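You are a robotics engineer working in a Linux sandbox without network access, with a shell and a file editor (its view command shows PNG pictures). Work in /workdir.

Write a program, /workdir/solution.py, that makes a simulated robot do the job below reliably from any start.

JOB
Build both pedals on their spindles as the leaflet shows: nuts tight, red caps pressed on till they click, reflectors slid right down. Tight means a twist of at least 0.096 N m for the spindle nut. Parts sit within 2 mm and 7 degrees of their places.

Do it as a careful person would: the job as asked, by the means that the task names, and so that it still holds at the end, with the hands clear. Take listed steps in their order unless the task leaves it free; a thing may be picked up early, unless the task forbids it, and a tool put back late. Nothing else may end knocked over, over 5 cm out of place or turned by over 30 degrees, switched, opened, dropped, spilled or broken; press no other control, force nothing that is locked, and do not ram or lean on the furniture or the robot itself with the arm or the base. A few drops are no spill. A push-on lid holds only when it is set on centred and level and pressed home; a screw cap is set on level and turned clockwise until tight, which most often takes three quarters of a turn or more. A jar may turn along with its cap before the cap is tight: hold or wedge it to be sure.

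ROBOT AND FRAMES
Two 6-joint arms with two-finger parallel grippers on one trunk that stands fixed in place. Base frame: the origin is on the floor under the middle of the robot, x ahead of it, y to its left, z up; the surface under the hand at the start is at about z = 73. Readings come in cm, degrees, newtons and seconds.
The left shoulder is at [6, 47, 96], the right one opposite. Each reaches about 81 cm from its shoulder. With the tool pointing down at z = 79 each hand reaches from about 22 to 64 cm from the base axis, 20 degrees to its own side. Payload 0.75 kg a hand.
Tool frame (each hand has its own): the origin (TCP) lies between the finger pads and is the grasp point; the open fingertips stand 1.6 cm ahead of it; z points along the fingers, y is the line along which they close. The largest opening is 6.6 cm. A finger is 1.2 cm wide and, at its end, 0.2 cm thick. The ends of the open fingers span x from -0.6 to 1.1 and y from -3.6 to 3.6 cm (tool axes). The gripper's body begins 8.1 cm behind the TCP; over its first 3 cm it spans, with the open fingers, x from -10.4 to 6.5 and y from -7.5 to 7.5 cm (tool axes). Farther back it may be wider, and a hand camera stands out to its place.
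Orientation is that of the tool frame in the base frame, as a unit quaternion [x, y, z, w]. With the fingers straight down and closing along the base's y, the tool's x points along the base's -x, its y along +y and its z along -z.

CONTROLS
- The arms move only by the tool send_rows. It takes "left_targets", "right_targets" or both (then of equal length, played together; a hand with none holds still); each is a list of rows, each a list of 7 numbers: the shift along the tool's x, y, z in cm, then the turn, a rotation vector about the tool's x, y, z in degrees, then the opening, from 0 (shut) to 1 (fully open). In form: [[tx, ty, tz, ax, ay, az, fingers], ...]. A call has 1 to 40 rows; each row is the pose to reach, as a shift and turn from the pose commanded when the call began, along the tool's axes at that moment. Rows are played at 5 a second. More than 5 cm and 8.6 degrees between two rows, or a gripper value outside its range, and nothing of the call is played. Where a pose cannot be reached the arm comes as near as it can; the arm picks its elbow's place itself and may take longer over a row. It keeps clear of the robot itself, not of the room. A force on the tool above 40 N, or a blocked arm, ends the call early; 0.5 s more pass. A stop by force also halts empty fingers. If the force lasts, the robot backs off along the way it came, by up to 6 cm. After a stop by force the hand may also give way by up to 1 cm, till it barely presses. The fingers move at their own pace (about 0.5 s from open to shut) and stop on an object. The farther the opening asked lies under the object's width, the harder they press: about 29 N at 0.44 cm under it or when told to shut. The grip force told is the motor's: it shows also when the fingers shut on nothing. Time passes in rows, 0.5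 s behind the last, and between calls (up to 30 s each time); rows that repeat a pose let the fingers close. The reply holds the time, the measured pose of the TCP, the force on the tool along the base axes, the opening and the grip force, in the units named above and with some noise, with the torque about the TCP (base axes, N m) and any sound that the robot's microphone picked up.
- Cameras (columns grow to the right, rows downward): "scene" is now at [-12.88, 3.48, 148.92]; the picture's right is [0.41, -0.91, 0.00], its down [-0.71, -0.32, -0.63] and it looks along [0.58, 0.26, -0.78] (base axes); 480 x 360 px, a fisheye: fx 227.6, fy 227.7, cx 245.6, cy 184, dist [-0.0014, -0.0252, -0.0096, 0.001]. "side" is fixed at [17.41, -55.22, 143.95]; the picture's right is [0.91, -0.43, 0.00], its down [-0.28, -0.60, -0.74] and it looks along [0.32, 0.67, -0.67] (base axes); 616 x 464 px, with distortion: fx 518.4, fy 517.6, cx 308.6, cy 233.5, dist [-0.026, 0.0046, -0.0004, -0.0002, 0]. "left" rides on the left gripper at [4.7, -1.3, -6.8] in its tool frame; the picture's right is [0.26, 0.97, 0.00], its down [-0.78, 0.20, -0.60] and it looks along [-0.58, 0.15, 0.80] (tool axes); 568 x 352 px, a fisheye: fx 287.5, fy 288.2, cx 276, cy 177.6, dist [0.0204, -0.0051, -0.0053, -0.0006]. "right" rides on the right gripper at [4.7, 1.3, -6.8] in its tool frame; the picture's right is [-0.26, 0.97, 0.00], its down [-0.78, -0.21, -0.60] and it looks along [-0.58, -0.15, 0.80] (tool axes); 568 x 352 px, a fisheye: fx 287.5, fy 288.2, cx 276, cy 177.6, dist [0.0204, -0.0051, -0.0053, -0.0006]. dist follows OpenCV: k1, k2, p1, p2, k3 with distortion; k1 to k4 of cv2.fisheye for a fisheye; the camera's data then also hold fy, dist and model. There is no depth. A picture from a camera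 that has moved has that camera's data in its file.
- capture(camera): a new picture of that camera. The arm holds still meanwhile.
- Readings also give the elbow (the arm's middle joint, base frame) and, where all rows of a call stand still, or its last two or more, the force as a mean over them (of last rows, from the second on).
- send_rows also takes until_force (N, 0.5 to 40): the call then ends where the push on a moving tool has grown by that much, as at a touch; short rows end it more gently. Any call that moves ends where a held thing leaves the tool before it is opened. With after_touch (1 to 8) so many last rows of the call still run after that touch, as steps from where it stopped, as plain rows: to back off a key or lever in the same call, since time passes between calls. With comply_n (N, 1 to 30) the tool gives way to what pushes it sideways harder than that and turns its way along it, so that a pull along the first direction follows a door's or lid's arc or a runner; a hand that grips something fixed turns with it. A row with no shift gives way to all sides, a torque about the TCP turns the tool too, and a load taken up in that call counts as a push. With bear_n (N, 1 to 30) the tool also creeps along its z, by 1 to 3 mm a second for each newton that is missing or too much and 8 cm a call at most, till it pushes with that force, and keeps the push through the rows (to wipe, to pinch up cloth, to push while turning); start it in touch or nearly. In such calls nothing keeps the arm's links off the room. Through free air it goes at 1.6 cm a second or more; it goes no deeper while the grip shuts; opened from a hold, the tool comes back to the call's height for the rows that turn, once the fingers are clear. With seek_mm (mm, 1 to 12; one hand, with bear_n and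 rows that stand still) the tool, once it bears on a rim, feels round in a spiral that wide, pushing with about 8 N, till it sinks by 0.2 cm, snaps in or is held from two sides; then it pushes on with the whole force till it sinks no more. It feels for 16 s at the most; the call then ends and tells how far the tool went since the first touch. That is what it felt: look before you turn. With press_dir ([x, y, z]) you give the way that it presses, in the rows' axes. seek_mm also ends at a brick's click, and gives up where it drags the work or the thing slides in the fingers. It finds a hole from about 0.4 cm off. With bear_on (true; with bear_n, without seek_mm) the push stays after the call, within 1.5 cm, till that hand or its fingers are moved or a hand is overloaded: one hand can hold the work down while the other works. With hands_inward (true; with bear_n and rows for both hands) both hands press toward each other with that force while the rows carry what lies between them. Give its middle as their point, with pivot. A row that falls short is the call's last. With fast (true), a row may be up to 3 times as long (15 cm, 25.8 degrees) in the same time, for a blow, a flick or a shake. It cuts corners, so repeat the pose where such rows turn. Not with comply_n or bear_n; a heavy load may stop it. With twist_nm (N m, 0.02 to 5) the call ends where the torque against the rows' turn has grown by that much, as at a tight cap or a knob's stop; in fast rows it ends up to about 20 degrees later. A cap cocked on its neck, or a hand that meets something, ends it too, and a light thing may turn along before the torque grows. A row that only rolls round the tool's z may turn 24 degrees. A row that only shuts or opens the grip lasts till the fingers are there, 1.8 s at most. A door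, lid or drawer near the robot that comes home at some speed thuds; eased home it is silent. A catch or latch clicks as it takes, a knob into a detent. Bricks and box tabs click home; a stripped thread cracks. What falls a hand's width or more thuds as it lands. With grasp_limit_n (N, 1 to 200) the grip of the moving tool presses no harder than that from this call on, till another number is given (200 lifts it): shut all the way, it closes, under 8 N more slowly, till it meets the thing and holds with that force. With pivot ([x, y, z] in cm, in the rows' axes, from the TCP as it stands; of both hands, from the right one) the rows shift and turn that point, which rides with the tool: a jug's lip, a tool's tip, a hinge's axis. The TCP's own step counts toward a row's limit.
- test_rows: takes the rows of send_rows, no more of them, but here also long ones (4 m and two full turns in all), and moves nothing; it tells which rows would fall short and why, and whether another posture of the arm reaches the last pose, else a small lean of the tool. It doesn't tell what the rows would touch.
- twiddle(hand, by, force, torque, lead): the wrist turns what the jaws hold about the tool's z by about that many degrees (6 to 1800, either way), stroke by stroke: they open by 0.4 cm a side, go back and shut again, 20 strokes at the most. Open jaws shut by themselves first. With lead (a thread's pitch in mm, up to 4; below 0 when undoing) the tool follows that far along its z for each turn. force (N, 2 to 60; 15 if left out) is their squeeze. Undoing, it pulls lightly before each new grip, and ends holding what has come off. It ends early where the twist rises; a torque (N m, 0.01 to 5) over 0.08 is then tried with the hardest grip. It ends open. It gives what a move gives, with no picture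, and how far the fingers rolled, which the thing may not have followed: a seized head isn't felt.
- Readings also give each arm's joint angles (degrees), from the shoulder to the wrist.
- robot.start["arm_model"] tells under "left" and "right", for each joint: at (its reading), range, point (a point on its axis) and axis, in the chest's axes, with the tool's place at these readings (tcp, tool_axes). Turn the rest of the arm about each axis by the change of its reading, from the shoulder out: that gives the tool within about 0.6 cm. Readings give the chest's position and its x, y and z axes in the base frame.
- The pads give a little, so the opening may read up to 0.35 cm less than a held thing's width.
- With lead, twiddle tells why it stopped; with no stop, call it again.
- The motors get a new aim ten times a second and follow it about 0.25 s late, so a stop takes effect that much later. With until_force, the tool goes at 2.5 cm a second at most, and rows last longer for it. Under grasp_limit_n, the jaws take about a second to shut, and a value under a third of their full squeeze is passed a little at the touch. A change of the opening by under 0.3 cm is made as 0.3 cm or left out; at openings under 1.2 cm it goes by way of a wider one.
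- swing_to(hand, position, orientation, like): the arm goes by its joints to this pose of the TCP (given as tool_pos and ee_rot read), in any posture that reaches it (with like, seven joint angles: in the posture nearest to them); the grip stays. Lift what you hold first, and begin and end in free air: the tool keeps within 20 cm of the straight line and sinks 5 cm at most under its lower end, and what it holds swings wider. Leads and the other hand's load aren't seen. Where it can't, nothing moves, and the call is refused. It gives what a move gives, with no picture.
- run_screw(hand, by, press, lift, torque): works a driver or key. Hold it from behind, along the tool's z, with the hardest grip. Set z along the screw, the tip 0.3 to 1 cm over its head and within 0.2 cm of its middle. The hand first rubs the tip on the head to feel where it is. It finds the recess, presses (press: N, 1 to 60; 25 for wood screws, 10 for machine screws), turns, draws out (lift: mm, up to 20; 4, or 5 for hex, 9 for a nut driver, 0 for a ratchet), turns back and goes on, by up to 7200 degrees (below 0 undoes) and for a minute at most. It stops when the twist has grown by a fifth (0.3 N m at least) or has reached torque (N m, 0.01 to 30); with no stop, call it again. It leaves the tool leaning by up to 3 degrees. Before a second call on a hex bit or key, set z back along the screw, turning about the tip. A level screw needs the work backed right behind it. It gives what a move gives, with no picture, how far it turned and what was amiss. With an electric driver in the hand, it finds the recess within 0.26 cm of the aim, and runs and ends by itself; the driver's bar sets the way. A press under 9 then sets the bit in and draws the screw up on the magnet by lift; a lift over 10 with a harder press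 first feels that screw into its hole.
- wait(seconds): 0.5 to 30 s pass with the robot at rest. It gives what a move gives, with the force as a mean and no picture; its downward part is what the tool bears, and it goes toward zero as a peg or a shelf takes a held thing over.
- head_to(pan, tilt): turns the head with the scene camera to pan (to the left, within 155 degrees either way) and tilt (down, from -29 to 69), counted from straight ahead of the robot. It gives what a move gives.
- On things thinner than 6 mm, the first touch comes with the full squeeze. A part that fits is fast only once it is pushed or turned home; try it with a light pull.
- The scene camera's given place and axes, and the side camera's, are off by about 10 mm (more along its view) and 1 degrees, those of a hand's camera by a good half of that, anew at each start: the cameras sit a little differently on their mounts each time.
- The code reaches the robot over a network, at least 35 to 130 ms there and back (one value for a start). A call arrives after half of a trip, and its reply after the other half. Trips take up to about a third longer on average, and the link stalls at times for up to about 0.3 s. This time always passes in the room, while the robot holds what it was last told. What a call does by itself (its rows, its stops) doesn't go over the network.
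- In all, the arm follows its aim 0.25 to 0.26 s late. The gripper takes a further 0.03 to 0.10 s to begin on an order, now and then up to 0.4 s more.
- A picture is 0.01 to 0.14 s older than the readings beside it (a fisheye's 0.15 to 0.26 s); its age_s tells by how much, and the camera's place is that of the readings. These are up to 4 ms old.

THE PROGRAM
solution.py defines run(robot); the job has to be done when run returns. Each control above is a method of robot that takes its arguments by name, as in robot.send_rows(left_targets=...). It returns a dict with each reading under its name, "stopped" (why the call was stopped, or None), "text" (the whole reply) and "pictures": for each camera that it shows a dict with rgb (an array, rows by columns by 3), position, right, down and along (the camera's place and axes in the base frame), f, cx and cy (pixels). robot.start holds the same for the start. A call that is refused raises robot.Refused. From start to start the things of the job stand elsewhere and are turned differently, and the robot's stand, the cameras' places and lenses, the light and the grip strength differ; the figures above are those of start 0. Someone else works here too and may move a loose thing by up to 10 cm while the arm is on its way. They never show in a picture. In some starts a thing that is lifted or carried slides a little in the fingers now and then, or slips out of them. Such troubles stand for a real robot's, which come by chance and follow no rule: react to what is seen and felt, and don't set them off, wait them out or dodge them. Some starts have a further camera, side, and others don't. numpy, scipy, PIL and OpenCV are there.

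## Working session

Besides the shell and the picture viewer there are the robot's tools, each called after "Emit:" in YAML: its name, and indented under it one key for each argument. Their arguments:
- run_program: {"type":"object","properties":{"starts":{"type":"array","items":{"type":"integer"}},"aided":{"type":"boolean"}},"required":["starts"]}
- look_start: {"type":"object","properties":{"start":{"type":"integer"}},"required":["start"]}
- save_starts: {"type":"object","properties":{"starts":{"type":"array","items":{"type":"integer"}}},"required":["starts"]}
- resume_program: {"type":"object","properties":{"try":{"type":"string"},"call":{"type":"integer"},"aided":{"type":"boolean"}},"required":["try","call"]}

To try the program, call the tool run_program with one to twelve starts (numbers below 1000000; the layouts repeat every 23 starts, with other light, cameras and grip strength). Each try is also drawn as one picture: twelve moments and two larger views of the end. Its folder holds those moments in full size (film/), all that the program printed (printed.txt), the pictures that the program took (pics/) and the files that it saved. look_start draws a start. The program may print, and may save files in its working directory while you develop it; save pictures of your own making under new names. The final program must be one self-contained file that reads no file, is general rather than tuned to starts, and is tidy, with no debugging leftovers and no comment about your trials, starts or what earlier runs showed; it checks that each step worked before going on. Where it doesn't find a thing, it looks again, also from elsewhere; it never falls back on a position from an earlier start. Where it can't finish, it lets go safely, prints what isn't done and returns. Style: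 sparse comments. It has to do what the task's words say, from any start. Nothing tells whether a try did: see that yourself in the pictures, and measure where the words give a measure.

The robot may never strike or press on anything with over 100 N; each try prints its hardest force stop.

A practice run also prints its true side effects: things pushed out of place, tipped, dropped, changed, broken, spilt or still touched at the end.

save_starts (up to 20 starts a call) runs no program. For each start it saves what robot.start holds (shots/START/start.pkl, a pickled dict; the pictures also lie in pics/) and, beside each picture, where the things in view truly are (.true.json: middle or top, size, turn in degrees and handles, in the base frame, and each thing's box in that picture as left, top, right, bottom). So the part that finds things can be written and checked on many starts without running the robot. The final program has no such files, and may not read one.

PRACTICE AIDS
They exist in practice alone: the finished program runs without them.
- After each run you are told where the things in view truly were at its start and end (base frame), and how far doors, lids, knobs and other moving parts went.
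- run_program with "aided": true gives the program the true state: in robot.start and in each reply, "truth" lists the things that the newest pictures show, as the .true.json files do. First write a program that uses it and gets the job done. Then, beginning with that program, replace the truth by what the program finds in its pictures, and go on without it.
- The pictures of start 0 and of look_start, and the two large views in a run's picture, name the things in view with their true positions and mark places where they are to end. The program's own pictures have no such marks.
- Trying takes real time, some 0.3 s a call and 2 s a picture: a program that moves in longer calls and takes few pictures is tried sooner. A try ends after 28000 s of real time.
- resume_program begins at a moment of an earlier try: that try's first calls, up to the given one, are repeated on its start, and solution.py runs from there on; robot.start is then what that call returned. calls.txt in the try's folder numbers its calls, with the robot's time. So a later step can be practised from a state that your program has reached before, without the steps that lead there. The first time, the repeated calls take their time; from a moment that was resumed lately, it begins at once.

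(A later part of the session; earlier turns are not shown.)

```bash
cd /workdir; cat src/a_geom.py src/b_view.py src/c_shapes.py src/d_fingers.py src/e_parts.py
```

```text
"""Builds a pair of pedals on their spindles: bodies, bearings, nuts, caps, reflectors.

Lengths are in cm, angles in degrees. Poses are 4x4 matrices in the board's frame, whose origin
lies on the board under the middle of the spindle holder. The arms' readings are too coarse for
these fits, so each picture of a hand camera is matched against a model of the parts.
"""
import itertools

import cv2
import numpy as np
from scipy import ndimage
from scipy.spatial.transform import Rotation

DEG = np.pi / 180
EX, EY, EZ = np.eye(3)
HANDS = ("left", "right")


def rx(a):
    c, s = np.cos(a * DEG), np.sin(a * DEG)
    return np.array([[1, 0, 0], [0, c, -s], [0, s, c]])


def ry(a):
    c, s = np.cos(a * DEG), np.sin(a * DEG)
    return np.array([[c, 0, s], [0, 1, 0], [-s, 0, c]])


def rz(a):
    c, s = np.cos(a * DEG), np.sin(a * DEG)
    return np.array([[c, -s, 0], [s, c, 0], [0, 0, 1]])


def rot(vector):
    return cv2.Rodrigues(np.asarray(vector, float) * DEG)[0]


def rotvec(R):
    return Rotation.from_matrix(R).as_rotvec() / DEG


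def pose(p=(0, 0, 0), R=None):
    M = np.eye(4)
    M[:3, 3] = p
    if R is not None:
        M[:3, :3] = R
    return M


def inv(M):
    return pose(-M[:3, :3].T @ M[:3, 3], M[:3, :3].T)


def apply(M, points):
    return np.asarray(points, float) @ M[:3, :3].T + M[:3, 3]


def step(x):
    """The pose for a shift x[:3] and a rotation vector x[3:]."""
    return pose(x[:3], rot(x[3:]))


def unstep(M):
    return np.r_[M[:3, 3], rotvec(M[:3, :3])]


def norm(v):
    return np.linalg.norm(v, axis=-1)


def unit(v):
    return v / np.maximum(norm(v), 1e-12)[..., None]


def wrap(a, period=360):
    return (a + period / 2) % period - period / 2


def heading(v):
    return np.arctan2(v[1], v[0]) / DEG


def angle(a, b):
    return np.arccos(np.clip(unit(a) @ unit(b), -1, 1)) / DEG


def swing(a, b):
    """The shortest rotation that takes direction a to direction b."""
    axis = np.cross(a, b)
    if norm(axis) < 1e-9:
        axis = np.cross(a, EY if abs(a[1]) < 0.9 else EX)
    return rot(unit(axis) * angle(a, b))


def about(point, R):
    return pose(point - R @ point, R)


def aim(azimuth, tilt, flip):
    """Tool axes with level jaws, tilted from straight down; flip puts the camera on top."""
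    return rz(azimuth) @ ry(180 - tilt) @ rz(180 if flip else 0)


GAMMA = 2.2


class View:
    """One picture, with the lens model and the camera's pose."""

    def __init__(self, picture):
        self.rgb = picture["rgb"].astype(np.float32)
        self.f = np.array([picture["f"], picture.get("fy", picture["f"])])
        self.c = np.array([picture["cx"], picture["cy"]])
        self.k = np.asarray(picture.get("dist", np.zeros(4)))[:4]
        self.size = np.array(self.rgb.shape[1::-1])
        axes = np.array([picture["right"], picture["down"], picture["along"]]).T
        self.told = pose(picture["position"], Rotation.from_matrix(axes).as_matrix())
        self.pose = self.told
        self.light = (self.rgb / 255) ** GAMMA
        self.tone = tone(cv2.GaussianBlur(self.rgb, (0, 0), 0.8))
        self.hidden = np.zeros(self.rgb.shape[:2], bool)

    def _bend(self, t):
        t2 = t * t
        return 1 + t2 * (self.k[0] + t2 * (self.k[1] + t2 * (self.k[2] + t2 * self.k[3])))

    def pixels(self, X):
        r = np.maximum(np.hypot(X[..., 0], X[..., 1]), 1e-9)
        t = np.arctan2(r, X[..., 2])
        return X[..., :2] * (t * self._bend(np.minimum(t, 1.3)) / r)[..., None] * self.f + self.c

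    def rays(self, uv):
        x = (np.asarray(uv, float) - self.c) / self.f
        bent = np.maximum(norm(x), 1e-9)
        t = bent
        for _ in range(4):
            t = bent / self._bend(np.minimum(t, 1.3))
        return np.concatenate([x * (np.sin(t) / bent)[..., None], np.cos(t)[..., None]], -1)

    def project(self, points):
        return self.pixels(apply(inv(self.pose), points))

    def at_height(self, uv, z):
        d = self.rays(uv) @ self.pose[:3, :3].T
        return self.pose[:3, 3] + d * ((z - self.pose[2, 3]) / np.minimum(d[..., 2], -1e-3))[..., None]

    def shows(self, uv, margin=4):
        inside = np.all((uv >= margin) & (uv <= self.size - 1 - margin), -1)
        inside &= norm((uv - self.c) / self.f) < 1.04
        ij = np.clip(np.round(uv), 0, self.size - 1).astype(int)
        return inside & ~self.hidden[ij[..., 1], ij[..., 0]]

    def normals(self, X, tangent):
        """Pixels of edge points, the edge's normal there, and the pixels per cm along it."""
        uv = self.pixels(X)
        along = (self.pixels(X + 0.01 * tangent) - uv) / 0.01
        return uv, unit(along)[:, ::-1] * [-1, 1], norm(along)

    def slopes(self, X, normal):
        """How far an edge moves along its normal for each cm that its point moves."""
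        uv = self.pixels(X)
        return np.stack([np.sum((self.pixels(X + 0.001 * e) - uv) * normal, 1) for e in np.eye(3)], 1) / 0.001

    def profiles(self, image, uv, normal, offsets):
        line = uv[:, None] + offsets[..., None] * normal[:, None]
        side = normal[:, None, ::-1] * [1, -1]
        taps = [(line + s * side).astype(np.float32) for s in (-1.3, 0, 1.3)]
        return sum(cv2.remap(image, t, None, cv2.INTER_LINEAR, borderMode=cv2.BORDER_REPLICATE) for t in taps) / 3

    def edges(self, uv, normal, change, span):
        """Searches along each normal for the expected change of tone: offsets, and which were found."""
        offsets = np.arange(-span - 2, span + 3, dtype=float)
        size = norm(change)
        level = np.einsum("nkc,nc->nk", self.profiles(self.tone, uv, normal, offsets[None]), unit(change))
        rise = (level[:, 4:] - level[:, :-4]) / size[:, None]
        offsets = offsets[2:-2]
        peak = np.zeros(rise.shape, bool)
        peak[:, 1:-1] = (rise[:, 1:-1] >= rise[:, :-2]) & (rise[:, 1:-1] > rise[:, 2:])
        peak &= self.shows(uv[:, None] + offsets[:, None] * normal[:, None], 2)
        score = np.where(peak, np.minimum(rise, 0.6 + 0.1 * rise) * (1 - 0.5 * (offsets / span) ** 2), 0)
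        best = score.argmax(1)
        found = score.max(1) > 0.14
        at = offsets[best]
        taps = np.arange(-2.5, 2.6, 0.5)
        for _ in range(3):
            rgb = self.profiles(self.light, uv, normal, at[:, None] + taps)
            rise = np.einsum("nkc,nc->nk", np.diff(rgb, axis=1), unit(rgb[:, -2:].sum(1) - rgb[:, :2].sum(1)))
            weight = np.maximum(rise, 0) * np.hanning(len(taps) + 3)[2:-2] + 1e-9
            at = at + np.clip(1.5 * (weight @ (taps[1:] - 0.25)) / weight.sum(1), -1, 1)
        return at, found & (np.abs(at - offsets[best]) < 2.2)


def tone(rgb):
    """Two colour ratios and the brightness, on a log scale: light and shade change them little."""
    r, g, b = np.moveaxis(np.log(np.asarray(rgb, np.float32) + 14), -1, 0)
    return np.stack([1.5 * (r - g), g - b, 0.5 * g], -1)


def robust(residual, scale):
    return 1 / (1 + (residual / scale) ** 2) ** 2


COLOURS = {
    "table": (160, 160, 145), "wood": (222, 175, 112), "green": (85, 122, 103), "paper": (238, 230, 212),
    "peg": (135, 95, 52), "black": (40, 38, 36), "grey": (62, 60, 58), "bore": (14, 13, 12),
    "steel": (140, 133, 122), "blue": (72, 92, 150), "brass": (190, 138, 42), "red": (165, 28, 26),
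    "amber": (205, 100, 16), "slate": (48, 52, 40), "rim": (130, 95, 50), "shine": (205, 200, 195), "none": (0, 0, 0),
}
STUFF = {name: i for i, name in enumerate(COLOURS)}
TONES = tone(list(COLOURS.values()))
TABLE = -1.2


class Shape:
    """A box or an upright cylinder. Its top may look different, also in rings: (radius, stuff)."""

    def __init__(self, centre, half, is_round, stuff, top=None, rings=(), traced=True):
        self.centre, self.half, self.round = np.array(centre, float), np.array(half, float), is_round
        self.stuff, self.top, self.rings, self.traced = STUFF[stuff], STUFF[top or stuff], rings, traced

    def outline(self):
        """Points on the edges in units of the half sizes, their tangents and their spacing."""
        parts = []
        if self.round:
            circles = [(1, 1), (1, -1)] + [(r / self.half[0], 1) for r, _ in self.rings]
            for r, z in circles:
                n = int(12 + 50 * r * self.half[0])
                a = np.arange(n) * 2 * np.pi / n
                parts.append(np.c_[r * np.cos(a), r * np.sin(a), np.full(n, z), -np.sin(a), np.cos(a), 0 * a,
                                   np.full(n, 2 * np.pi * r * self.half[0] / n)])
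            return np.vstack(parts)
        for axis, s1, s2 in itertools.product(range(3), (-1, 1), (-1, 1)):
            n = int(min(2 * self.half[axis] / 0.12, 12 + 2 * self.half[axis] / 0.3)) + 1
            row = np.zeros((n, 7))
            row[:, axis] = (np.arange(n) + 0.5) / n * 2 - 1
            row[:, (axis + 1) % 3], row[:, (axis + 2) % 3] = s1, s2
            row[:, 3 + axis], row[:, 6] = 1, 2 * self.half[axis] / n
            parts.append(row)
        return np.vstack(parts)

    def flanks(self, eye):
        """The two lines along which a cylinder's side is seen edge-on."""
        d = eye[:2] - self.centre[:2]
        if not self.round or norm(d) <= self.half[0] * 1.05:
            return np.zeros((0, 7))
        n = int(2 * self.half[2] / 0.12) + 1
        a = np.repeat(heading(d) * DEG + np.arccos(self.half[0] / norm(d)) * np.array([-1, 1]), n)
        z = np.tile((np.arange(n) + 0.5) / n * 2 - 1, 2)
        return np.c_[np.cos(a), np.sin(a), z, 0 * a, 0 * a, 1 + 0 * a, 0 * a + 2 * self.half[2] / n]

    def hit(self, eye, rays):
        """Distance along each ray to this shape (inf for a miss) and the stuff met there."""
        o = eye - self.centre
        d = np.where(np.abs(rays) < 1e-9, 1e-9, rays)
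        t1, t2 = (-self.half - o) / d, (self.half - o) / d
        near, far = np.minimum(t1, t2), np.maximum(t1, t2)
        if self.round:
            a = d[:, 0] ** 2 + d[:, 1] ** 2
            b = (d[:, :2] @ o[:2]) / a
            root = b * b - (o[:2] @ o[:2] - self.half[0] ** 2) / a
            width = np.where(root > 0, np.sqrt(np.abs(root)), -np.inf)
            near[:, 0] = near[:, 1] = -b - width
            far[:, 0] = far[:, 1] = -b + width
        t = near.max(1)
        t = np.where((t < far.min(1)) & (t > 0), t, np.inf)
        stuff = np.full(len(t), self.stuff)
        if o[2] > self.half[2]:
            on_top = near[:, 2] >= near[:, :2].max(1)
            stuff[on_top] = self.top
            for r, name in self.rings:
                stuff[on_top & (norm(o[:2] + near[:, 2:] * d[:, :2]) < r)] = STUFF[name]
        return t, stuff

    def distance(self, points):
        q = np.abs(points - self.centre)
        q = np.stack([norm(q[..., :2]) - self.half[0], q[..., 2] - self.half[2]], -1) if self.round else q - self.half
        return norm(np.maximum(q, 0)) + np.minimum(q.max(-1), 0)


def box(xs, ys, zs, stuff, **looks):
    spans = np.array([xs, ys, zs], float)
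    return Shape(spans.mean(1), np.abs(spans[:, 1] - spans[:, 0]) / 2, False, stuff, **looks)


def cylinder(x, y, radius, zs, stuff, **looks):
    return Shape((x, y, np.mean(zs)), (radius, radius, (zs[1] - zs[0]) / 2), True, stuff, **looks)


class Model:
    def __init__(self, shapes):
        self.shapes = shapes
        self.outlines = [s.outline() if s.traced else np.zeros((0, 7)) for s in shapes]
        self.centres = np.array([s.centre for s in shapes])
        self.halves = np.array([s.half for s in shapes])
        self.radius = np.max(norm(self.centres) + norm(self.halves))

    def edge_points(self, eye):
        rows = [np.vstack([o, s.flanks(eye)]) if s.traced else o for s, o in zip(self.shapes, self.outlines)]
        owner = np.repeat(np.arange(len(rows)), [len(r) for r in rows])
        rows = np.vstack(rows)
        return self.centres[owner] + rows[:, :3] * self.halves[owner], rows[:, 3:6], rows[:, 6], owner

    def distance(self, points):
        return np.min([s.distance(points) for s in self.shapes], 0)


class Thing:
    def __init__(self, kind, model, M):
        self.kind, self.model, self.pose = kind, model, M

    @property
    def at(self):
        return self.pose[:3, 3]

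    @property
    def axis(self):
        return self.pose[:3, 2]


def cast(things, eye, rays):
    """Distance to the first thing on each ray, its stuff and its index; the table lies behind all."""
    depth = (TABLE - eye[2]) / np.minimum(rays[:, 2], -1e-3)
    stuff, which = np.zeros(len(rays), int), np.full(len(rays), -1)
    for i, thing in enumerate(things):
        o, d = apply(inv(thing.pose), eye), rays @ thing.pose[:3, :3]
        to = thing.model.centres - o
        close = (d @ to.T) ** 2 > np.sum(to * to, 1) - np.sum(thing.model.halves ** 2, 1)
        for shape, mask in zip(thing.model.shapes, close.T):
            rows = np.flatnonzero(mask)
            if len(rows):
                t, s = shape.hit(o, d[rows])
                first = t < depth[rows]
                rows = rows[first]
                depth[rows], stuff[rows], which[rows] = t[first], s[first], i
    return depth, stuff, which


def visible_edges(view, thing, things, gap):
    """The thing's edge points that part two stuffs in this view, with the change of tone across them."""
    eye, R = view.pose[:3, 3], view.pose[:3, :3]
    points, tangents, spacing, owner = thing.model.edge_points(apply(inv(thing.pose), eye))
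    M = inv(view.pose) @ thing.pose
    X = apply(M, points)
    uv, normal, scale = view.normals(X, tangents @ M[:3, :3].T)
    count = np.floor(np.cumsum(np.minimum(spacing * scale / gap, 1)))
    keep = np.flatnonzero((np.diff(count, prepend=0) > 0) & view.shows(uv) & (scale * norm(X) > 60))
    X, uv, normal = X[keep], uv[keep], normal[keep]
    probes = uv + np.array([-2.2, -0.15, 0.15, 2.2])[:, None, None] * normal
    depth, stuff, _ = cast(things, eye, view.rays(probes.reshape(-1, 2)) @ R.T)
    depth, stuff = depth.reshape(4, -1), stuff.reshape(4, -1)
    good = (stuff[1] != stuff[2]) & (stuff[0] == stuff[1]) & (stuff[2] == stuff[3])
    good &= np.all(stuff != STUFF["none"], 0) & (np.abs(depth[1:3].min(0) - norm(X)) < 0.1 + 0.012 * norm(X))
    return points[keep][good], tangents[keep][good], (TONES[stuff[2]] - TONES[stuff[1]])[good], owner[keep][good]


class Match:
    """Edge points of one thing and where a view shows them."""

    def __init__(self, view, thing, things, gap=4):
        self.view, self.thing = view, thing
        self.points, self.tangents, self.change, self.owner = visible_edges(view, thing, things, gap)
        self.found = np.zeros(len(self.points), bool)
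        self.uv = self.normal = np.zeros((len(self.points), 2))

    def search(self, span):
        if len(self.points):
            M = inv(self.view.pose) @ self.thing.pose
            uv, self.normal, _ = self.view.normals(apply(M, self.points), self.tangents @ M[:3, :3].T)
            offset, self.found = self.view.edges(uv, self.normal, self.change, span)
            self.uv = uv + offset[:, None] * self.normal
        return self

    def misses(self):
        X = apply(inv(self.view.pose) @ self.thing.pose, self.points[self.found])
        return np.sum((self.uv[self.found] - self.view.pixels(X)) * self.normal[self.found], 1)

    def camera_slopes(self):
        X = apply(inv(self.view.pose) @ self.thing.pose, self.points[self.found])
        g = self.view.slopes(X, self.normal[self.found])
        return -np.c_[g, np.cross(X, g) * DEG]

    def thing_slopes(self):
        M = inv(self.view.pose) @ self.thing.pose
        g = self.view.slopes(apply(M, self.points[self.found]), self.normal[self.found]) @ M[:3, :3]
        return np.c_[g, np.cross(self.points[self.found], g) * DEG]

    def agreeing(self, within=1.2):
        return int(np.sum(np.abs(self.misses()) < within))


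# Outline of the +y finger with shut jaws, in tool axes: back of the finger, its tip and its far edge.
FINGER_EDGES = np.array([[[0.944, 0.243, 1.543], [1.685, 1.892, -2.2]],
                         [[0.75, 0.0, 1.6], [0.1, 0.0, 1.6]],
                         [[-0.114, 0.01, 1.4], [-2.106, 0.569, -4.014]]])
FINGER_INWARD = np.array([[0.1, -0.3, -0.5], [0, 0.1, -0.5], [0.3, 0.3, 0]])
FINGER_LUMPS = [np.array(lump) for lump in (
    [[0.95, 0, 1.6], [0.95, 0.22, 1.6], [-0.05, 0, 1.6], [-0.05, 0.22, 1.6], [1.95, 0.5, -3.6], [1.95, 2.5, -3.6],
     [-3.1, 0.85, -6.7], [-3.1, 3.0, -6.7]],
    [[x, y, z] for x, z in ((1.9, -3.5), (2.55, -4.3), (2.6, -5.0), (1.9, -6.6), (-3.1, -6.6)) for y in (0.6, 3.1)])]


def finger_mask(view, mount, width):
    mask = np.zeros(view.hidden.shape, np.uint8)
    share = np.linspace(0, 1, 7)[:, None, None, None]
    for side, lump in itertools.product((1, -1), FINGER_LUMPS):
        corners = apply(inv(mount), (lump + [0, width / 2, 0]) * [1, side, 1])
        uv = view.pixels(corners[:, None] * share + corners[None] * (1 - share)).reshape(-1, 2)
        cv2.fillConvexPoly(mask, cv2.convexHull(np.round(uv).astype(np.int32)), 1)
    return cv2.dilate(mask, np.ones((5, 5), np.uint8)) > 0


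def finger_edges(view, mount, width):
    rows = []
    for side in (1, -1):
        for (a, b), inward, n in zip(FINGER_EDGES, FINGER_INWARD, (24, 6, 30)):
            if n == 24 or side * mount[1, 3] < width / 2 - 0.1:
                points = a + (b - a) * np.linspace(0.03, 1, n)[:, None] + [0, width / 2, 0]
                rows.append(np.stack([points, np.tile(unit(b - a), (n, 1)), np.tile(inward, (n, 1))], 1) * [1, side, 1])
    rows, M = np.vstack(rows), inv(mount)
    X = apply(M, rows[:, 0])
    uv, normal, _ = view.normals(X, rows[:, 1] @ M[:3, :3].T)
    inward = view.pixels(apply(M, rows[:, 0] + 0.1 * rows[:, 2])) - uv
    return X, uv, normal * np.sign(np.sum(inward * normal, 1))[:, None]


def fit_mount(shots, told):
    """The camera's true place on the tool, from the fingers' outlines in (view, width) pairs."""
    def contrast(mount):
        _, uv, normal = finger_edges(shots[0][0], mount, shots[0][1])
        across = (uv[:, None] + normal[:, None] * np.array([[-4], [4]])).astype(np.float32)
        level = cv2.remap(light, across, None, cv2.INTER_LINEAR, borderMode=cv2.BORDER_REPLICATE)
        return np.minimum(level[:, 0] - level[:, 1], 0.5).sum()

    light = cv2.GaussianBlur(shots[0][0].tone[..., 2], (0, 0), 3)
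    grid = itertools.product(np.arange(-1.4, 1.5, 0.2), np.arange(-1.2, 1.3, 0.2), np.arange(-2.1, 2.2, 0.3))
    mount = max((pose(shift) @ told for shift in grid), key=contrast)
    prior = np.diag(4 / np.array([0.8, 0.8, 0.8, 0.6, 0.6, 0.6]) ** 2)
    for span in (14, 10, 8, 6, 4, 4, 3, 3):
        slopes, misses = [], []
        for view, width in shots:
            X, uv, normal = finger_edges(view, mount, width)
            offset, found = view.edges(uv, normal, np.tile([0, 0, -0.6], (len(uv), 1)), span)
            g = view.slopes(X[found], normal[found])
            slopes.append(-np.c_[g, np.cross(X[found], g) * DEG])
            misses.append(offset[found])
        x, left = solve(np.vstack(slopes), np.concatenate(misses), prior, unstep(inv(told) @ mount), span)
        mount = mount @ step(x)
    return mount, np.mean(np.abs(left) < 0.7)


def solve(J, misses, prior, offset, span):
    """A robust least-squares step; offset is how far the estimate lies from the prior's middle."""
    x = np.zeros(J.shape[1])
    for scale in np.geomspace(2 * span, max(1.2, span / 3), 6):
        w = robust(misses - J @ x, scale)
        x = np.linalg.solve(J.T @ (J * w[:, None]) + prior, J.T @ (w * misses) - prior @ offset)
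    return x, misses - J @ x


SPINDLE_Y, SEAT, TIP = 6.2, 2.6, 10.8
HEIGHT = {"body": 7.0, "bearing": 0.6, "nut": 0.9, "cap": 2.2, "reflector": 5.6}
RADIUS = {"body": 1.25, "bearing": 0.95, "nut": 0.88, "cap": 1.3}
BOARD = box((-17.5, 13.5), (-40, 40), (TABLE, 0), "rim", top="wood")
SLOT_X = 3.93


def jig_model():
    shapes = [BOARD, box((-4.51, 4.51), (-10.46, 10.46), (0, 1.4), "slate", top="green"),
              box((-16.98, -15.31), (-4.5, 4.5), (0, 0.02), "paper"),
              box((15, 34), (-24, 24), (TABLE, 0.5), "none", traced=False),
              box((19, 34), (-24, 24), (0.5, 9), "none", traced=False),
              box((24, 34), (-24, 24), (9, 26), "none", traced=False)]
    for s in (1, -1):
        shapes += [cylinder(0, s * SPINDLE_Y, 0.895, (1.4, SEAT), "steel"),
                   cylinder(0, s * SPINDLE_Y, 0.55, (SEAT, 5), "none", traced=False),
                   cylinder(0, s * SPINDLE_Y, 0.44, (5, 9.7), "none", traced=False),
                   cylinder(0, s * SPINDLE_Y, 0.385, (9.7, TIP), "steel"),
                   cylinder(7.55, s * 21.54, 0.55, (0, 2.1), "peg"), cylinder(-3, s * 16.5, 0.71, (0, 0.8), "peg")]
        shapes += [box((-5.31, -2.69), (s * y - 0.885, s * y + 0.885), (0, 1.37), "peg") for y in (24.5, 30)]
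    return Model(shapes)


def body_model():
    shapes = [cylinder(0, 0, 1.25, (0, 6.45), "black"), cylinder(0, 0, 1.11, (6.45, 7), "black")]
    for s in (1, -1):
        shapes += [box((s, s * 3.25), (-0.8, 0.8), zs, "black") for zs in ((5.4, 6.1), (0.32, 1.12))]
        shapes += [box((s * 3.25, s * 3.62), (-1.145, 1.145), (0.3, 6.1), "black"),
                   box((s * 3.62, s * 4.35), (-1.145, 1.145), (0.3, 0.6), "black")]
        shapes += [box((s * 3.62, s * 4.35), (t * 0.69, t * 1.145), (0.3, 6.1), "black") for t in (1, -1)]
    return Model(shapes)


MODELS = {
    "jig": jig_model(),
    "body": body_model(),
    "bearing": Model([cylinder(0, 0, 0.92, (0, 0.6), "none", top="shine",
                               rings=((0.83, "blue"), (0.58, "shine"), (0.42, "none")))]),
    "nut": Model([cylinder(0, 0, 0.88, (0, 0.85), "brass", rings=((0.45, "none"),))]),
    "cap": Model([cylinder(0, 0, 1.3, (0, 2.02), "red")]),
    "reflector": Model([box((-0.265, 0.265), (-0.665, 0.665), (0, 5.6), "amber")]),
}
```

```bash
cd /workdir; cat src/f_arm.py src/g_bench.py src/h_plan.py
```

```text
UPPER_ARM, FOREARM, WRIST = np.array([5.955, 0, 30]), 30.0, 19.97
LOWEST, HIGHEST = np.array([-170, -95, 28, -170, 12, -174.5]), np.array([170, 69, 170, 170, 124, 174.5])
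MARGIN = np.array([0, 2, 2, 2, 2, 2])
OPENING = 6.6
# How far a command leads a joint that moves backward, and one that moves forward.
LEAD = np.array([[-0.18, -2.8, -0.6, -0.3, -0.4, -0.35], [0.18, -0.45, 0.1, 0.3, 0.2, 0.35]])
LEAD_LIMITS = LEAD - [0.1, 1.0, 0.4, 0.2, 0.3, 0.2], LEAD + [0.1, 0.8, 0.4, 0.2, 0.3, 0.2]
STIFFNESS = np.array([1.0, 4.5, 4.2, 0.25, 1.0, 0.15])  # N m per degree
# Joint offsets, their share that grows with reach, the board's place, and what is left at the tool.
SPREAD = np.r_[np.full(6, 2.0), 0.5, 0.5, 0.5, 1.0, 1.0, 0.5, np.full(3, 0.12), np.full(3, 0.25)]


class Arm:
    """One arm: kinematics, the error of its readings, and moves that allow for the joints' friction."""

    def __init__(self, robot, name):
        self.robot, self.name, self.side = robot, name, 1 if name == "left" else -1
        self.shoulder = np.round(np.add(robot.start["arm_model"][name]["point"][1], robot.start["chest position"]), 1)
        self.read(robot.start)
        self.lens = inv(self.fk(self.q)) @ View(robot.start["pictures"][name]).told
        self.mount, self.board = self.lens, np.zeros(3)
        self.error, self.cover, self.seen_at = np.zeros(len(SPREAD)), np.diag(SPREAD ** 2), self.q
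        self.lead = LEAD
        self.command, self.opening = None, self.width / OPENING
        self.held = self.grip = None

    def read(self, reply):
        def marks(q):
            return np.r_[q / 6, self.fk(q)[:3, 3], self.links(q)[0]]

        q = np.delete(reply[self.name + "_joint angles"], 2)
        slopes = np.array([marks(q + e) - marks(q) for e in 0.01 * np.eye(6)]).T / 0.01
        told = np.r_[q / 6, reply[self.name + "_tool_pos"], reply[self.name + "_elbow"]]
        self.q = q + np.linalg.lstsq(slopes, told - marks(q), rcond=None)[0]
        self.width, self.force = reply[self.name + "_width"], np.array(reply[self.name + "_force"])
        self.reply = reply

    def links(self, q):
        turn = rz(-self.side * q[0])
        elbow = self.shoulder + turn @ ry(q[1]) @ UPPER_ARM
        forearm = turn @ ry(q[1] + q[2] - 90)
        return elbow, elbow + FOREARM * forearm[:, 0], forearm

    def fk(self, q):
        _, wrist, forearm = self.links(q)
        R = forearm @ rx(-self.side * q[3]) @ ry(q[4]) @ rx(-self.side * q[5]) @ ry(90)
        return pose(wrist + WRIST * R[:, 2], R)

    def ik(self, M, otherwise=None):
        w = M[:3, 3] - WRIST * M[:3, 2] - self.shoulder
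        d, upper = norm(w), norm(UPPER_ARM)
        if not 10 < d < upper + FOREARM - 0.02:
            return otherwise
        rise = np.arcsin(w[2] / d)
        lean = 90 - (rise + np.arccos((upper ** 2 + d * d - FOREARM ** 2) / (2 * upper * d))) / DEG
        drop = (np.arccos((FOREARM ** 2 + d * d - upper ** 2) / (2 * FOREARM * d)) - rise) / DEG
        W = (rz(heading(w)) @ ry(drop)).T @ M[:3, :3] @ ry(-90)
        q1 = lean - heading(UPPER_ARM[[2, 0]])
        return np.array([-self.side * heading(w), q1, drop + 90 - q1, -self.side * heading((-W[2, 0], W[1, 0])),
                         angle(W[:, 0], EX), -self.side * heading((W[0, 2], W[0, 1]))])

    def offsets(self, q, error):
        levers = np.sin((np.cumsum(q[[1, 2, 4]]) + [11, 0, 0]) * DEG)
        sag = np.cumsum(levers[::-1])[::-1] / [3, 2, 1] * error[6:9]
        return error[:6] + [0, sag[0], sag[1], 0, sag[2], 0]

    def tool(self, q=None, error=None):
        """Where the tool truly is at these readings."""
        q, error = self.q if q is None else q, self.error if error is None else error
        return pose(-self.board - error[9:12]) @ self.fk(q + self.offsets(q, error)) @ step(error[12:])

    def joints(self, M, margin=1.0):
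        """The readings at which the tool truly is at M, or None out of reach."""
        q = self.ik(pose(self.board + self.error[9:12]) @ M @ inv(step(self.error[12:])))
        if q is not None:
            q = q - self.offsets(q - self.error[:6], self.error)
            if np.all(q >= LOWEST + margin * MARGIN) and np.all(q <= HIGHEST - margin * MARGIN):
                return q

    def camera_slopes(self):
        here = inv(self.tool() @ self.mount)
        return np.array([unstep(here @ self.tool(error=self.error + e) @ self.mount)
                         for e in 1e-3 * np.eye(len(SPREAD))]).T / 1e-3

    def age(self):
        """What was learnt about the error at the tool fades as the arm moves on."""
        keep = np.ones(len(SPREAD))
        keep[12:] = 0.9 * np.exp(-norm(self.q - self.seen_at) / 25)
        self.error, self.seen_at = self.error * keep, self.q
        self.cover = self.cover * np.outer(keep, keep) + np.diag((1 - keep ** 2) * SPREAD ** 2)

    def learn(self, camera, information):
        A = self.camera_slopes()
        gain = np.linalg.solve(np.linalg.inv(self.cover) + A.T @ information @ A, A.T @ information)
        self.error = self.error + gain @ unstep(inv(self.tool() @ self.mount) @ camera)
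        self.cover = (np.eye(len(SPREAD)) - gain @ A) @ self.cover

    def sync(self):
        """Makes the commanded pose known again."""
        self.command = np.clip(self.q + self.lead.mean(0), LOWEST, HIGHEST)
        M = self.fk(self.command)
        self.read(self.robot.swing_to(hand=self.name, position=M[:3, 3].tolist(),
                                      orientation=Rotation.from_matrix(M[:3, :3]).as_quat().tolist(),
                                      like=np.insert(self.command, 2, 0).tolist()))

    def play(self, commands, **options):
        """Sends joint commands as rows. False if the robot stopped on the way."""
        for first in range(0, len(commands), 40):
            part = np.clip(commands[first:first + 40], LOWEST - [0, 5, 4, 4, 4, 0.4], HIGHEST + [0, 0.9, 4, 4, 1.9, 0.4])
            start = inv(self.fk(self.command))
            rows = [unstep(start @ self.fk(q)).tolist() + [float(self.opening)] for q in part]
            self.read(self.robot.send_rows(**{self.name + "_targets": rows}, **options))
            self.command = part[-1]
            if self.reply["stopped"]:
                print(self.name, "arm stopped:", self.reply["stopped"])
                self.sync()
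                return False
        return True

    def between(self, a, b, speed):
        """Joint commands from a to b in steps of at most this many cm and 1.7 times as many degrees."""
        marks = [self.fk(a + (b - a) * s) for s in np.linspace(0, 1, 9)]
        moves = np.array([unstep(inv(M) @ N) for M, N in zip(marks, marks[1:])])
        n = 8 * max(norm(moves[:, :3]).max() / speed, norm(moves[:, 3:]).max() / (1.7 * speed))
        return [a + (b - a) * s for s in np.linspace(0, 1, int(n) + 2)[1:]]

    def follow(self, path, speed=4.0, load=None, **options):
        """Leads the joints through these readings, each one ahead by its friction.

        Without a load the move is taken to be free, and it teaches that friction.
        """
        commands, last = [self.command], self.q
        for q in path:
            way = np.sign(q - last) * (np.abs(q - last) > [0.02, 0.07, 0.1, 0.15, 0.1, 0.2])
            lead = self.lead.mean(0) + way * np.diff(self.lead, axis=0)[0] / 2
            commands += self.between(commands[-1], q + lead + (0 if load is None else load), speed)
            last = q
        if not self.play(commands[1:], **options):
            return False
        if load is None:
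            change = np.clip(last - self.q, -0.4, 0.4) * [0.2, 0.35, 0.2, 0.1, 0.1, 0.1]
            self.lead = np.clip(self.lead + change * [way < 0, way > 0], *LEAD_LIMITS)
        return True

    def rest(self, rows=1, **options):
        """Holds still, with each joint in the middle of its friction."""
        return self.play(self.between(self.command, self.q + self.lead.mean(0), 4)
                         + [self.q + self.lead.mean(0)] * (rows - 1), **options)

    def nudge(self, M, point=(0, 0, 0), load=None):
        """A small move to M. Only three joints take up what a point on the tool is off sideways."""
        q = self.joints(M, 0)
        if q is None:
            return False
        q = np.where(np.abs(q - self.q) < [0, 0, 0.7, 1.0, 0, 1.0], self.q, q)
        here = apply(self.tool(q), point)
        slopes = np.array([apply(self.tool(q + e), point) - here for e in 0.01 * np.eye(6)]).T / 0.01
        free = np.array([1, 1, 0.05, 0.05, 1, 0.05])
        change = np.linalg.lstsq(np.vstack([slopes * free, 0.03 * np.eye(6)]), np.r_[apply(M, point) - here, np.zeros(6)],
                                 rcond=None)[0]
        return self.follow([q + free * change], load=load)

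    def settle(self, M, within, point=(0, 0, 0), height=0.15, tries=10):
        """Brings a point on the tool to where M puts it, within this much sideways."""
        for _ in range(tries):
            miss = apply(M, point) - apply(self.tool(), point)
            level = abs(miss[2]) < height
            if level and norm(miss[:2]) < within and norm(rotvec(M[:3, :3] @ self.tool()[:3, :3].T)) < 1.2:
                return True
            if not self.nudge(pose((0, 0, -miss[2] * (1 if level else 0.15))) @ M, point):
                break
        return False

    def strain(self, force, point, torque=(0, 0, 0)):
        """How far the commands must lead the joints to push with this force at this point."""
        here = self.tool()
        moves = np.array([unstep(self.tool(self.q + e) @ inv(here)) for e in 0.01 * np.eye(6)]) / 0.01
        speeds = (moves[:, :3] / DEG + np.cross(moves[:, 3:], point)) / 100
        return (speeds @ force + moves[:, 3:] @ torque) / STIFFNESS

    def jaws(self, width, **options):
        self.opening = float(np.clip(width / OPENING, 0, 1))
        return self.rest(3, **options)
class Bench:
    """What stands where, kept up to date from the pictures."""

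    def __init__(self, robot):
        self.robot = robot
        self.arms = [Arm(robot, name) for name in HANDS]
        self.jig = Thing("jig", MODELS["jig"], np.eye(4))
        self.things = [self.jig]
        self.steady = [self.jig]

    def add(self, kind, M):
        self.things.append(Thing(kind, MODELS[kind], M))
        return self.things[-1]

    def carry(self):
        for arm in self.arms:
            if arm.held:
                arm.held.pose = arm.tool() @ arm.grip

    def snap(self, arm):
        view = View(self.robot.capture(camera=arm.name)["pictures"][arm.name])
        arm.q = arm.ik(view.told @ inv(arm.lens), arm.q)
        return view

    def look(self, arm, view=None):
        """Takes a picture and finds the camera's place in it from the things that stand still."""
        if view is None:
            arm.rest()
            view = self.snap(arm)
        view.hidden = finger_mask(view, arm.mount, arm.width)
        arm.age()
        guess = view.pose = arm.tool() @ arm.mount
        A = arm.camera_slopes()
        cover = A @ arm.cover @ A.T
        prior = 4 * np.linalg.inv(cover)
        doubt = 5 * np.sqrt(np.trace(cover[3:, 3:])) + 15 * np.sqrt(np.trace(cover[:3, :3]))
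        for span in [s for s in (45, 30, 20, 13, 8, 5) if s < 3 * doubt] + [4, 3]:
            if arm.held:
                arm.held.pose = view.pose @ inv(arm.mount) @ arm.grip
            matches = [Match(view, thing, self.things).search(span) for thing in self.steady]
            J = np.vstack([m.camera_slopes() for m in matches])
            x, left = solve(J, np.concatenate([m.misses() for m in matches]), prior,
                            unstep(inv(guess) @ view.pose), span)
            view.pose = view.pose @ step(x)
        view.matches = matches
        view.support = np.sum(np.abs(left) < 1) / max(sum(len(m.points) for m in matches), 40)
        if view.support > 0.35:
            arm.learn(view.pose, J.T @ (J * robust(left, 1.2)[:, None]) / 4)
        view.pose = arm.tool() @ arm.mount
        self.carry()
        return view

    def fit(self, thing, views, spread, spans=(12, 8, 5, 4, 3)):
        """Refines a thing's pose; spread gives the doubt in it along and about the board's axes.

        Returns the share of its edges that agree with the views.
        """
        guess = thing.pose
        R = np.kron(np.eye(2), guess[:3, :3])
        prior = R.T @ np.diag(2 / np.square(spread)) @ R
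        for span in spans:
            matches = [Match(view, thing, self.things, 2.5).search(span) for view in views]
            x, left = solve(np.vstack([m.thing_slopes() for m in matches]),
                            np.concatenate([m.misses() for m in matches]), prior,
                            unstep(inv(guess) @ thing.pose), span)
            thing.pose = thing.pose @ step(x)
        thing.matches = matches
        return np.sum(np.abs(left) < 1.2) / max(sum(len(m.points) for m in matches), 12)

    def calibrate(self, arm):
        shots = []
        for width in (OPENING, 3.2):
            arm.jaws(width)
            shots.append((self.snap(arm), arm.width))
        arm.mount, support = fit_mount(shots, arm.lens)
        self.look(arm, shots[-1][0])
        return support
def hand_points(width):
    """Points on the gripper (tool axes) and the room that each one needs."""
    rows = []
    for back in np.r_[0, 0.4, 0.9, np.arange(1.5, 8.4, 0.75)]:
        xs = np.linspace(-0.05 - 0.36 * back, 0.95 + 0.2 * back, int(3 + 0.7 * back))
        ys = width / 2 + np.array([0.1 * back, min(0.22 + 0.44 * back, 3.1)])
        rows += [(x, s * y, 1.6 - back, min(0.2 * back, 0.6)) for x in xs for y in ys for s in (1, -1)]
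    rows += itertools.product((-3, -1.5, 0, 1.5, 3), np.arange(-7, 7.1, 1.4), (-8.5, -11), [1.2])
    rows += [(x, y, z, 1.1) for x, z in ((-4.5, -8.7), (-6, -8.7), (-7.5, -8.7), (-9, -9.2), (-10, -9.8), (-9, -12.5),
                                         (4.7, -7.2), (6, -7.4), (6, -9.5)) for y in (-2.2, -0.7, 0.7, 2.2)]
    rows += [(0, 0, z, 4.5) for z in (-14, -17, -20)]
    return np.array(rows)


def clearance(points, room, things):
    least = np.min(points[:, 2] - TABLE - room)
    for thing in things:
        local = apply(inv(thing.pose), points)
        close = norm(local) < thing.model.radius + room + least
        if close.any():
            least = min(least, np.min(thing.model.distance(local[close]) - room[close]))
    return least


def hand_clearance(M, width, things):
    points = hand_points(width)
    return clearance(apply(M, points[:, :3]), points[:, 3], things)


def up(M, height):
    return pose((0, 0, height)) @ M


def radial(arm, point):
    return heading(point + arm.board - arm.shoulder)


def effort(arm, poses):
    """How awkward the worst of these poses is; inf out of reach."""
    worst = 0
    for M in poses:
        q = arm.joints(M)
        if q is None:
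            return np.inf
        worst = max(worst, (max(75 - q[2], 0) / 28) ** 2 + (max(38 - q[4], 0) / 16) ** 2
                    + (max(abs(q[5]) - 160, 0) / 12) ** 2 + (q[3] / 110) ** 2)
    return worst


def pinch(height, azimuth, tilt, flip):
    """The tool's pose in a part's frame, with the fingers' lowest corner on its axis at this height."""
    R = aim(azimuth, tilt, flip)
    x = 0.45 - 0.5 * np.clip(R[2, 0] / 0.4, -1, 1)
    lowest = min((R @ (corner, 0, 1.6))[2] for corner in (-0.05, 0.95))
    return pose(np.r_[-(R @ (x, 0, 1.6))[:2], height - lowest], R)


def best_clear(options, things, widths, rises):
    """The cheapest (cost, pose) at which the hand has room, also on its way down."""
    best = np.inf, None
    for cost, M in sorted(options, key=lambda option: option[0]):
        if cost >= best[0]:
            break
        room = min(hand_clearance(up(M, rise), width, things) for rise in rises for width in widths)
        if room > 0 and cost + 2 * max(0.1 - room, 0) < best[0]:
            best = cost + 2 * max(0.1 - room, 0), M
    return best


def raised(arm, M, height):
    """A pose like M at this height or above, drawn in toward the shoulder as far as reach asks."""
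    M = up(M, max(height - M[2, 3], 0))
    inward = pose(rz(radial(arm, M[:3, 3])) @ (-0.7, 0, 0))
    for _ in range(25):
        if arm.joints(M, 0.5) is not None:
            return M
        M = inward @ M


def straight(arm, A, B):
    x = unstep(inv(A) @ B)
    n = int(max(norm(x[:3]) / 1.5, norm(x[3:]) / 4)) + 1
    return [q for q in (arm.joints(A @ step(x * s), 0) for s in np.linspace(0, 1, n + 1)[1:]) if q is not None]
```

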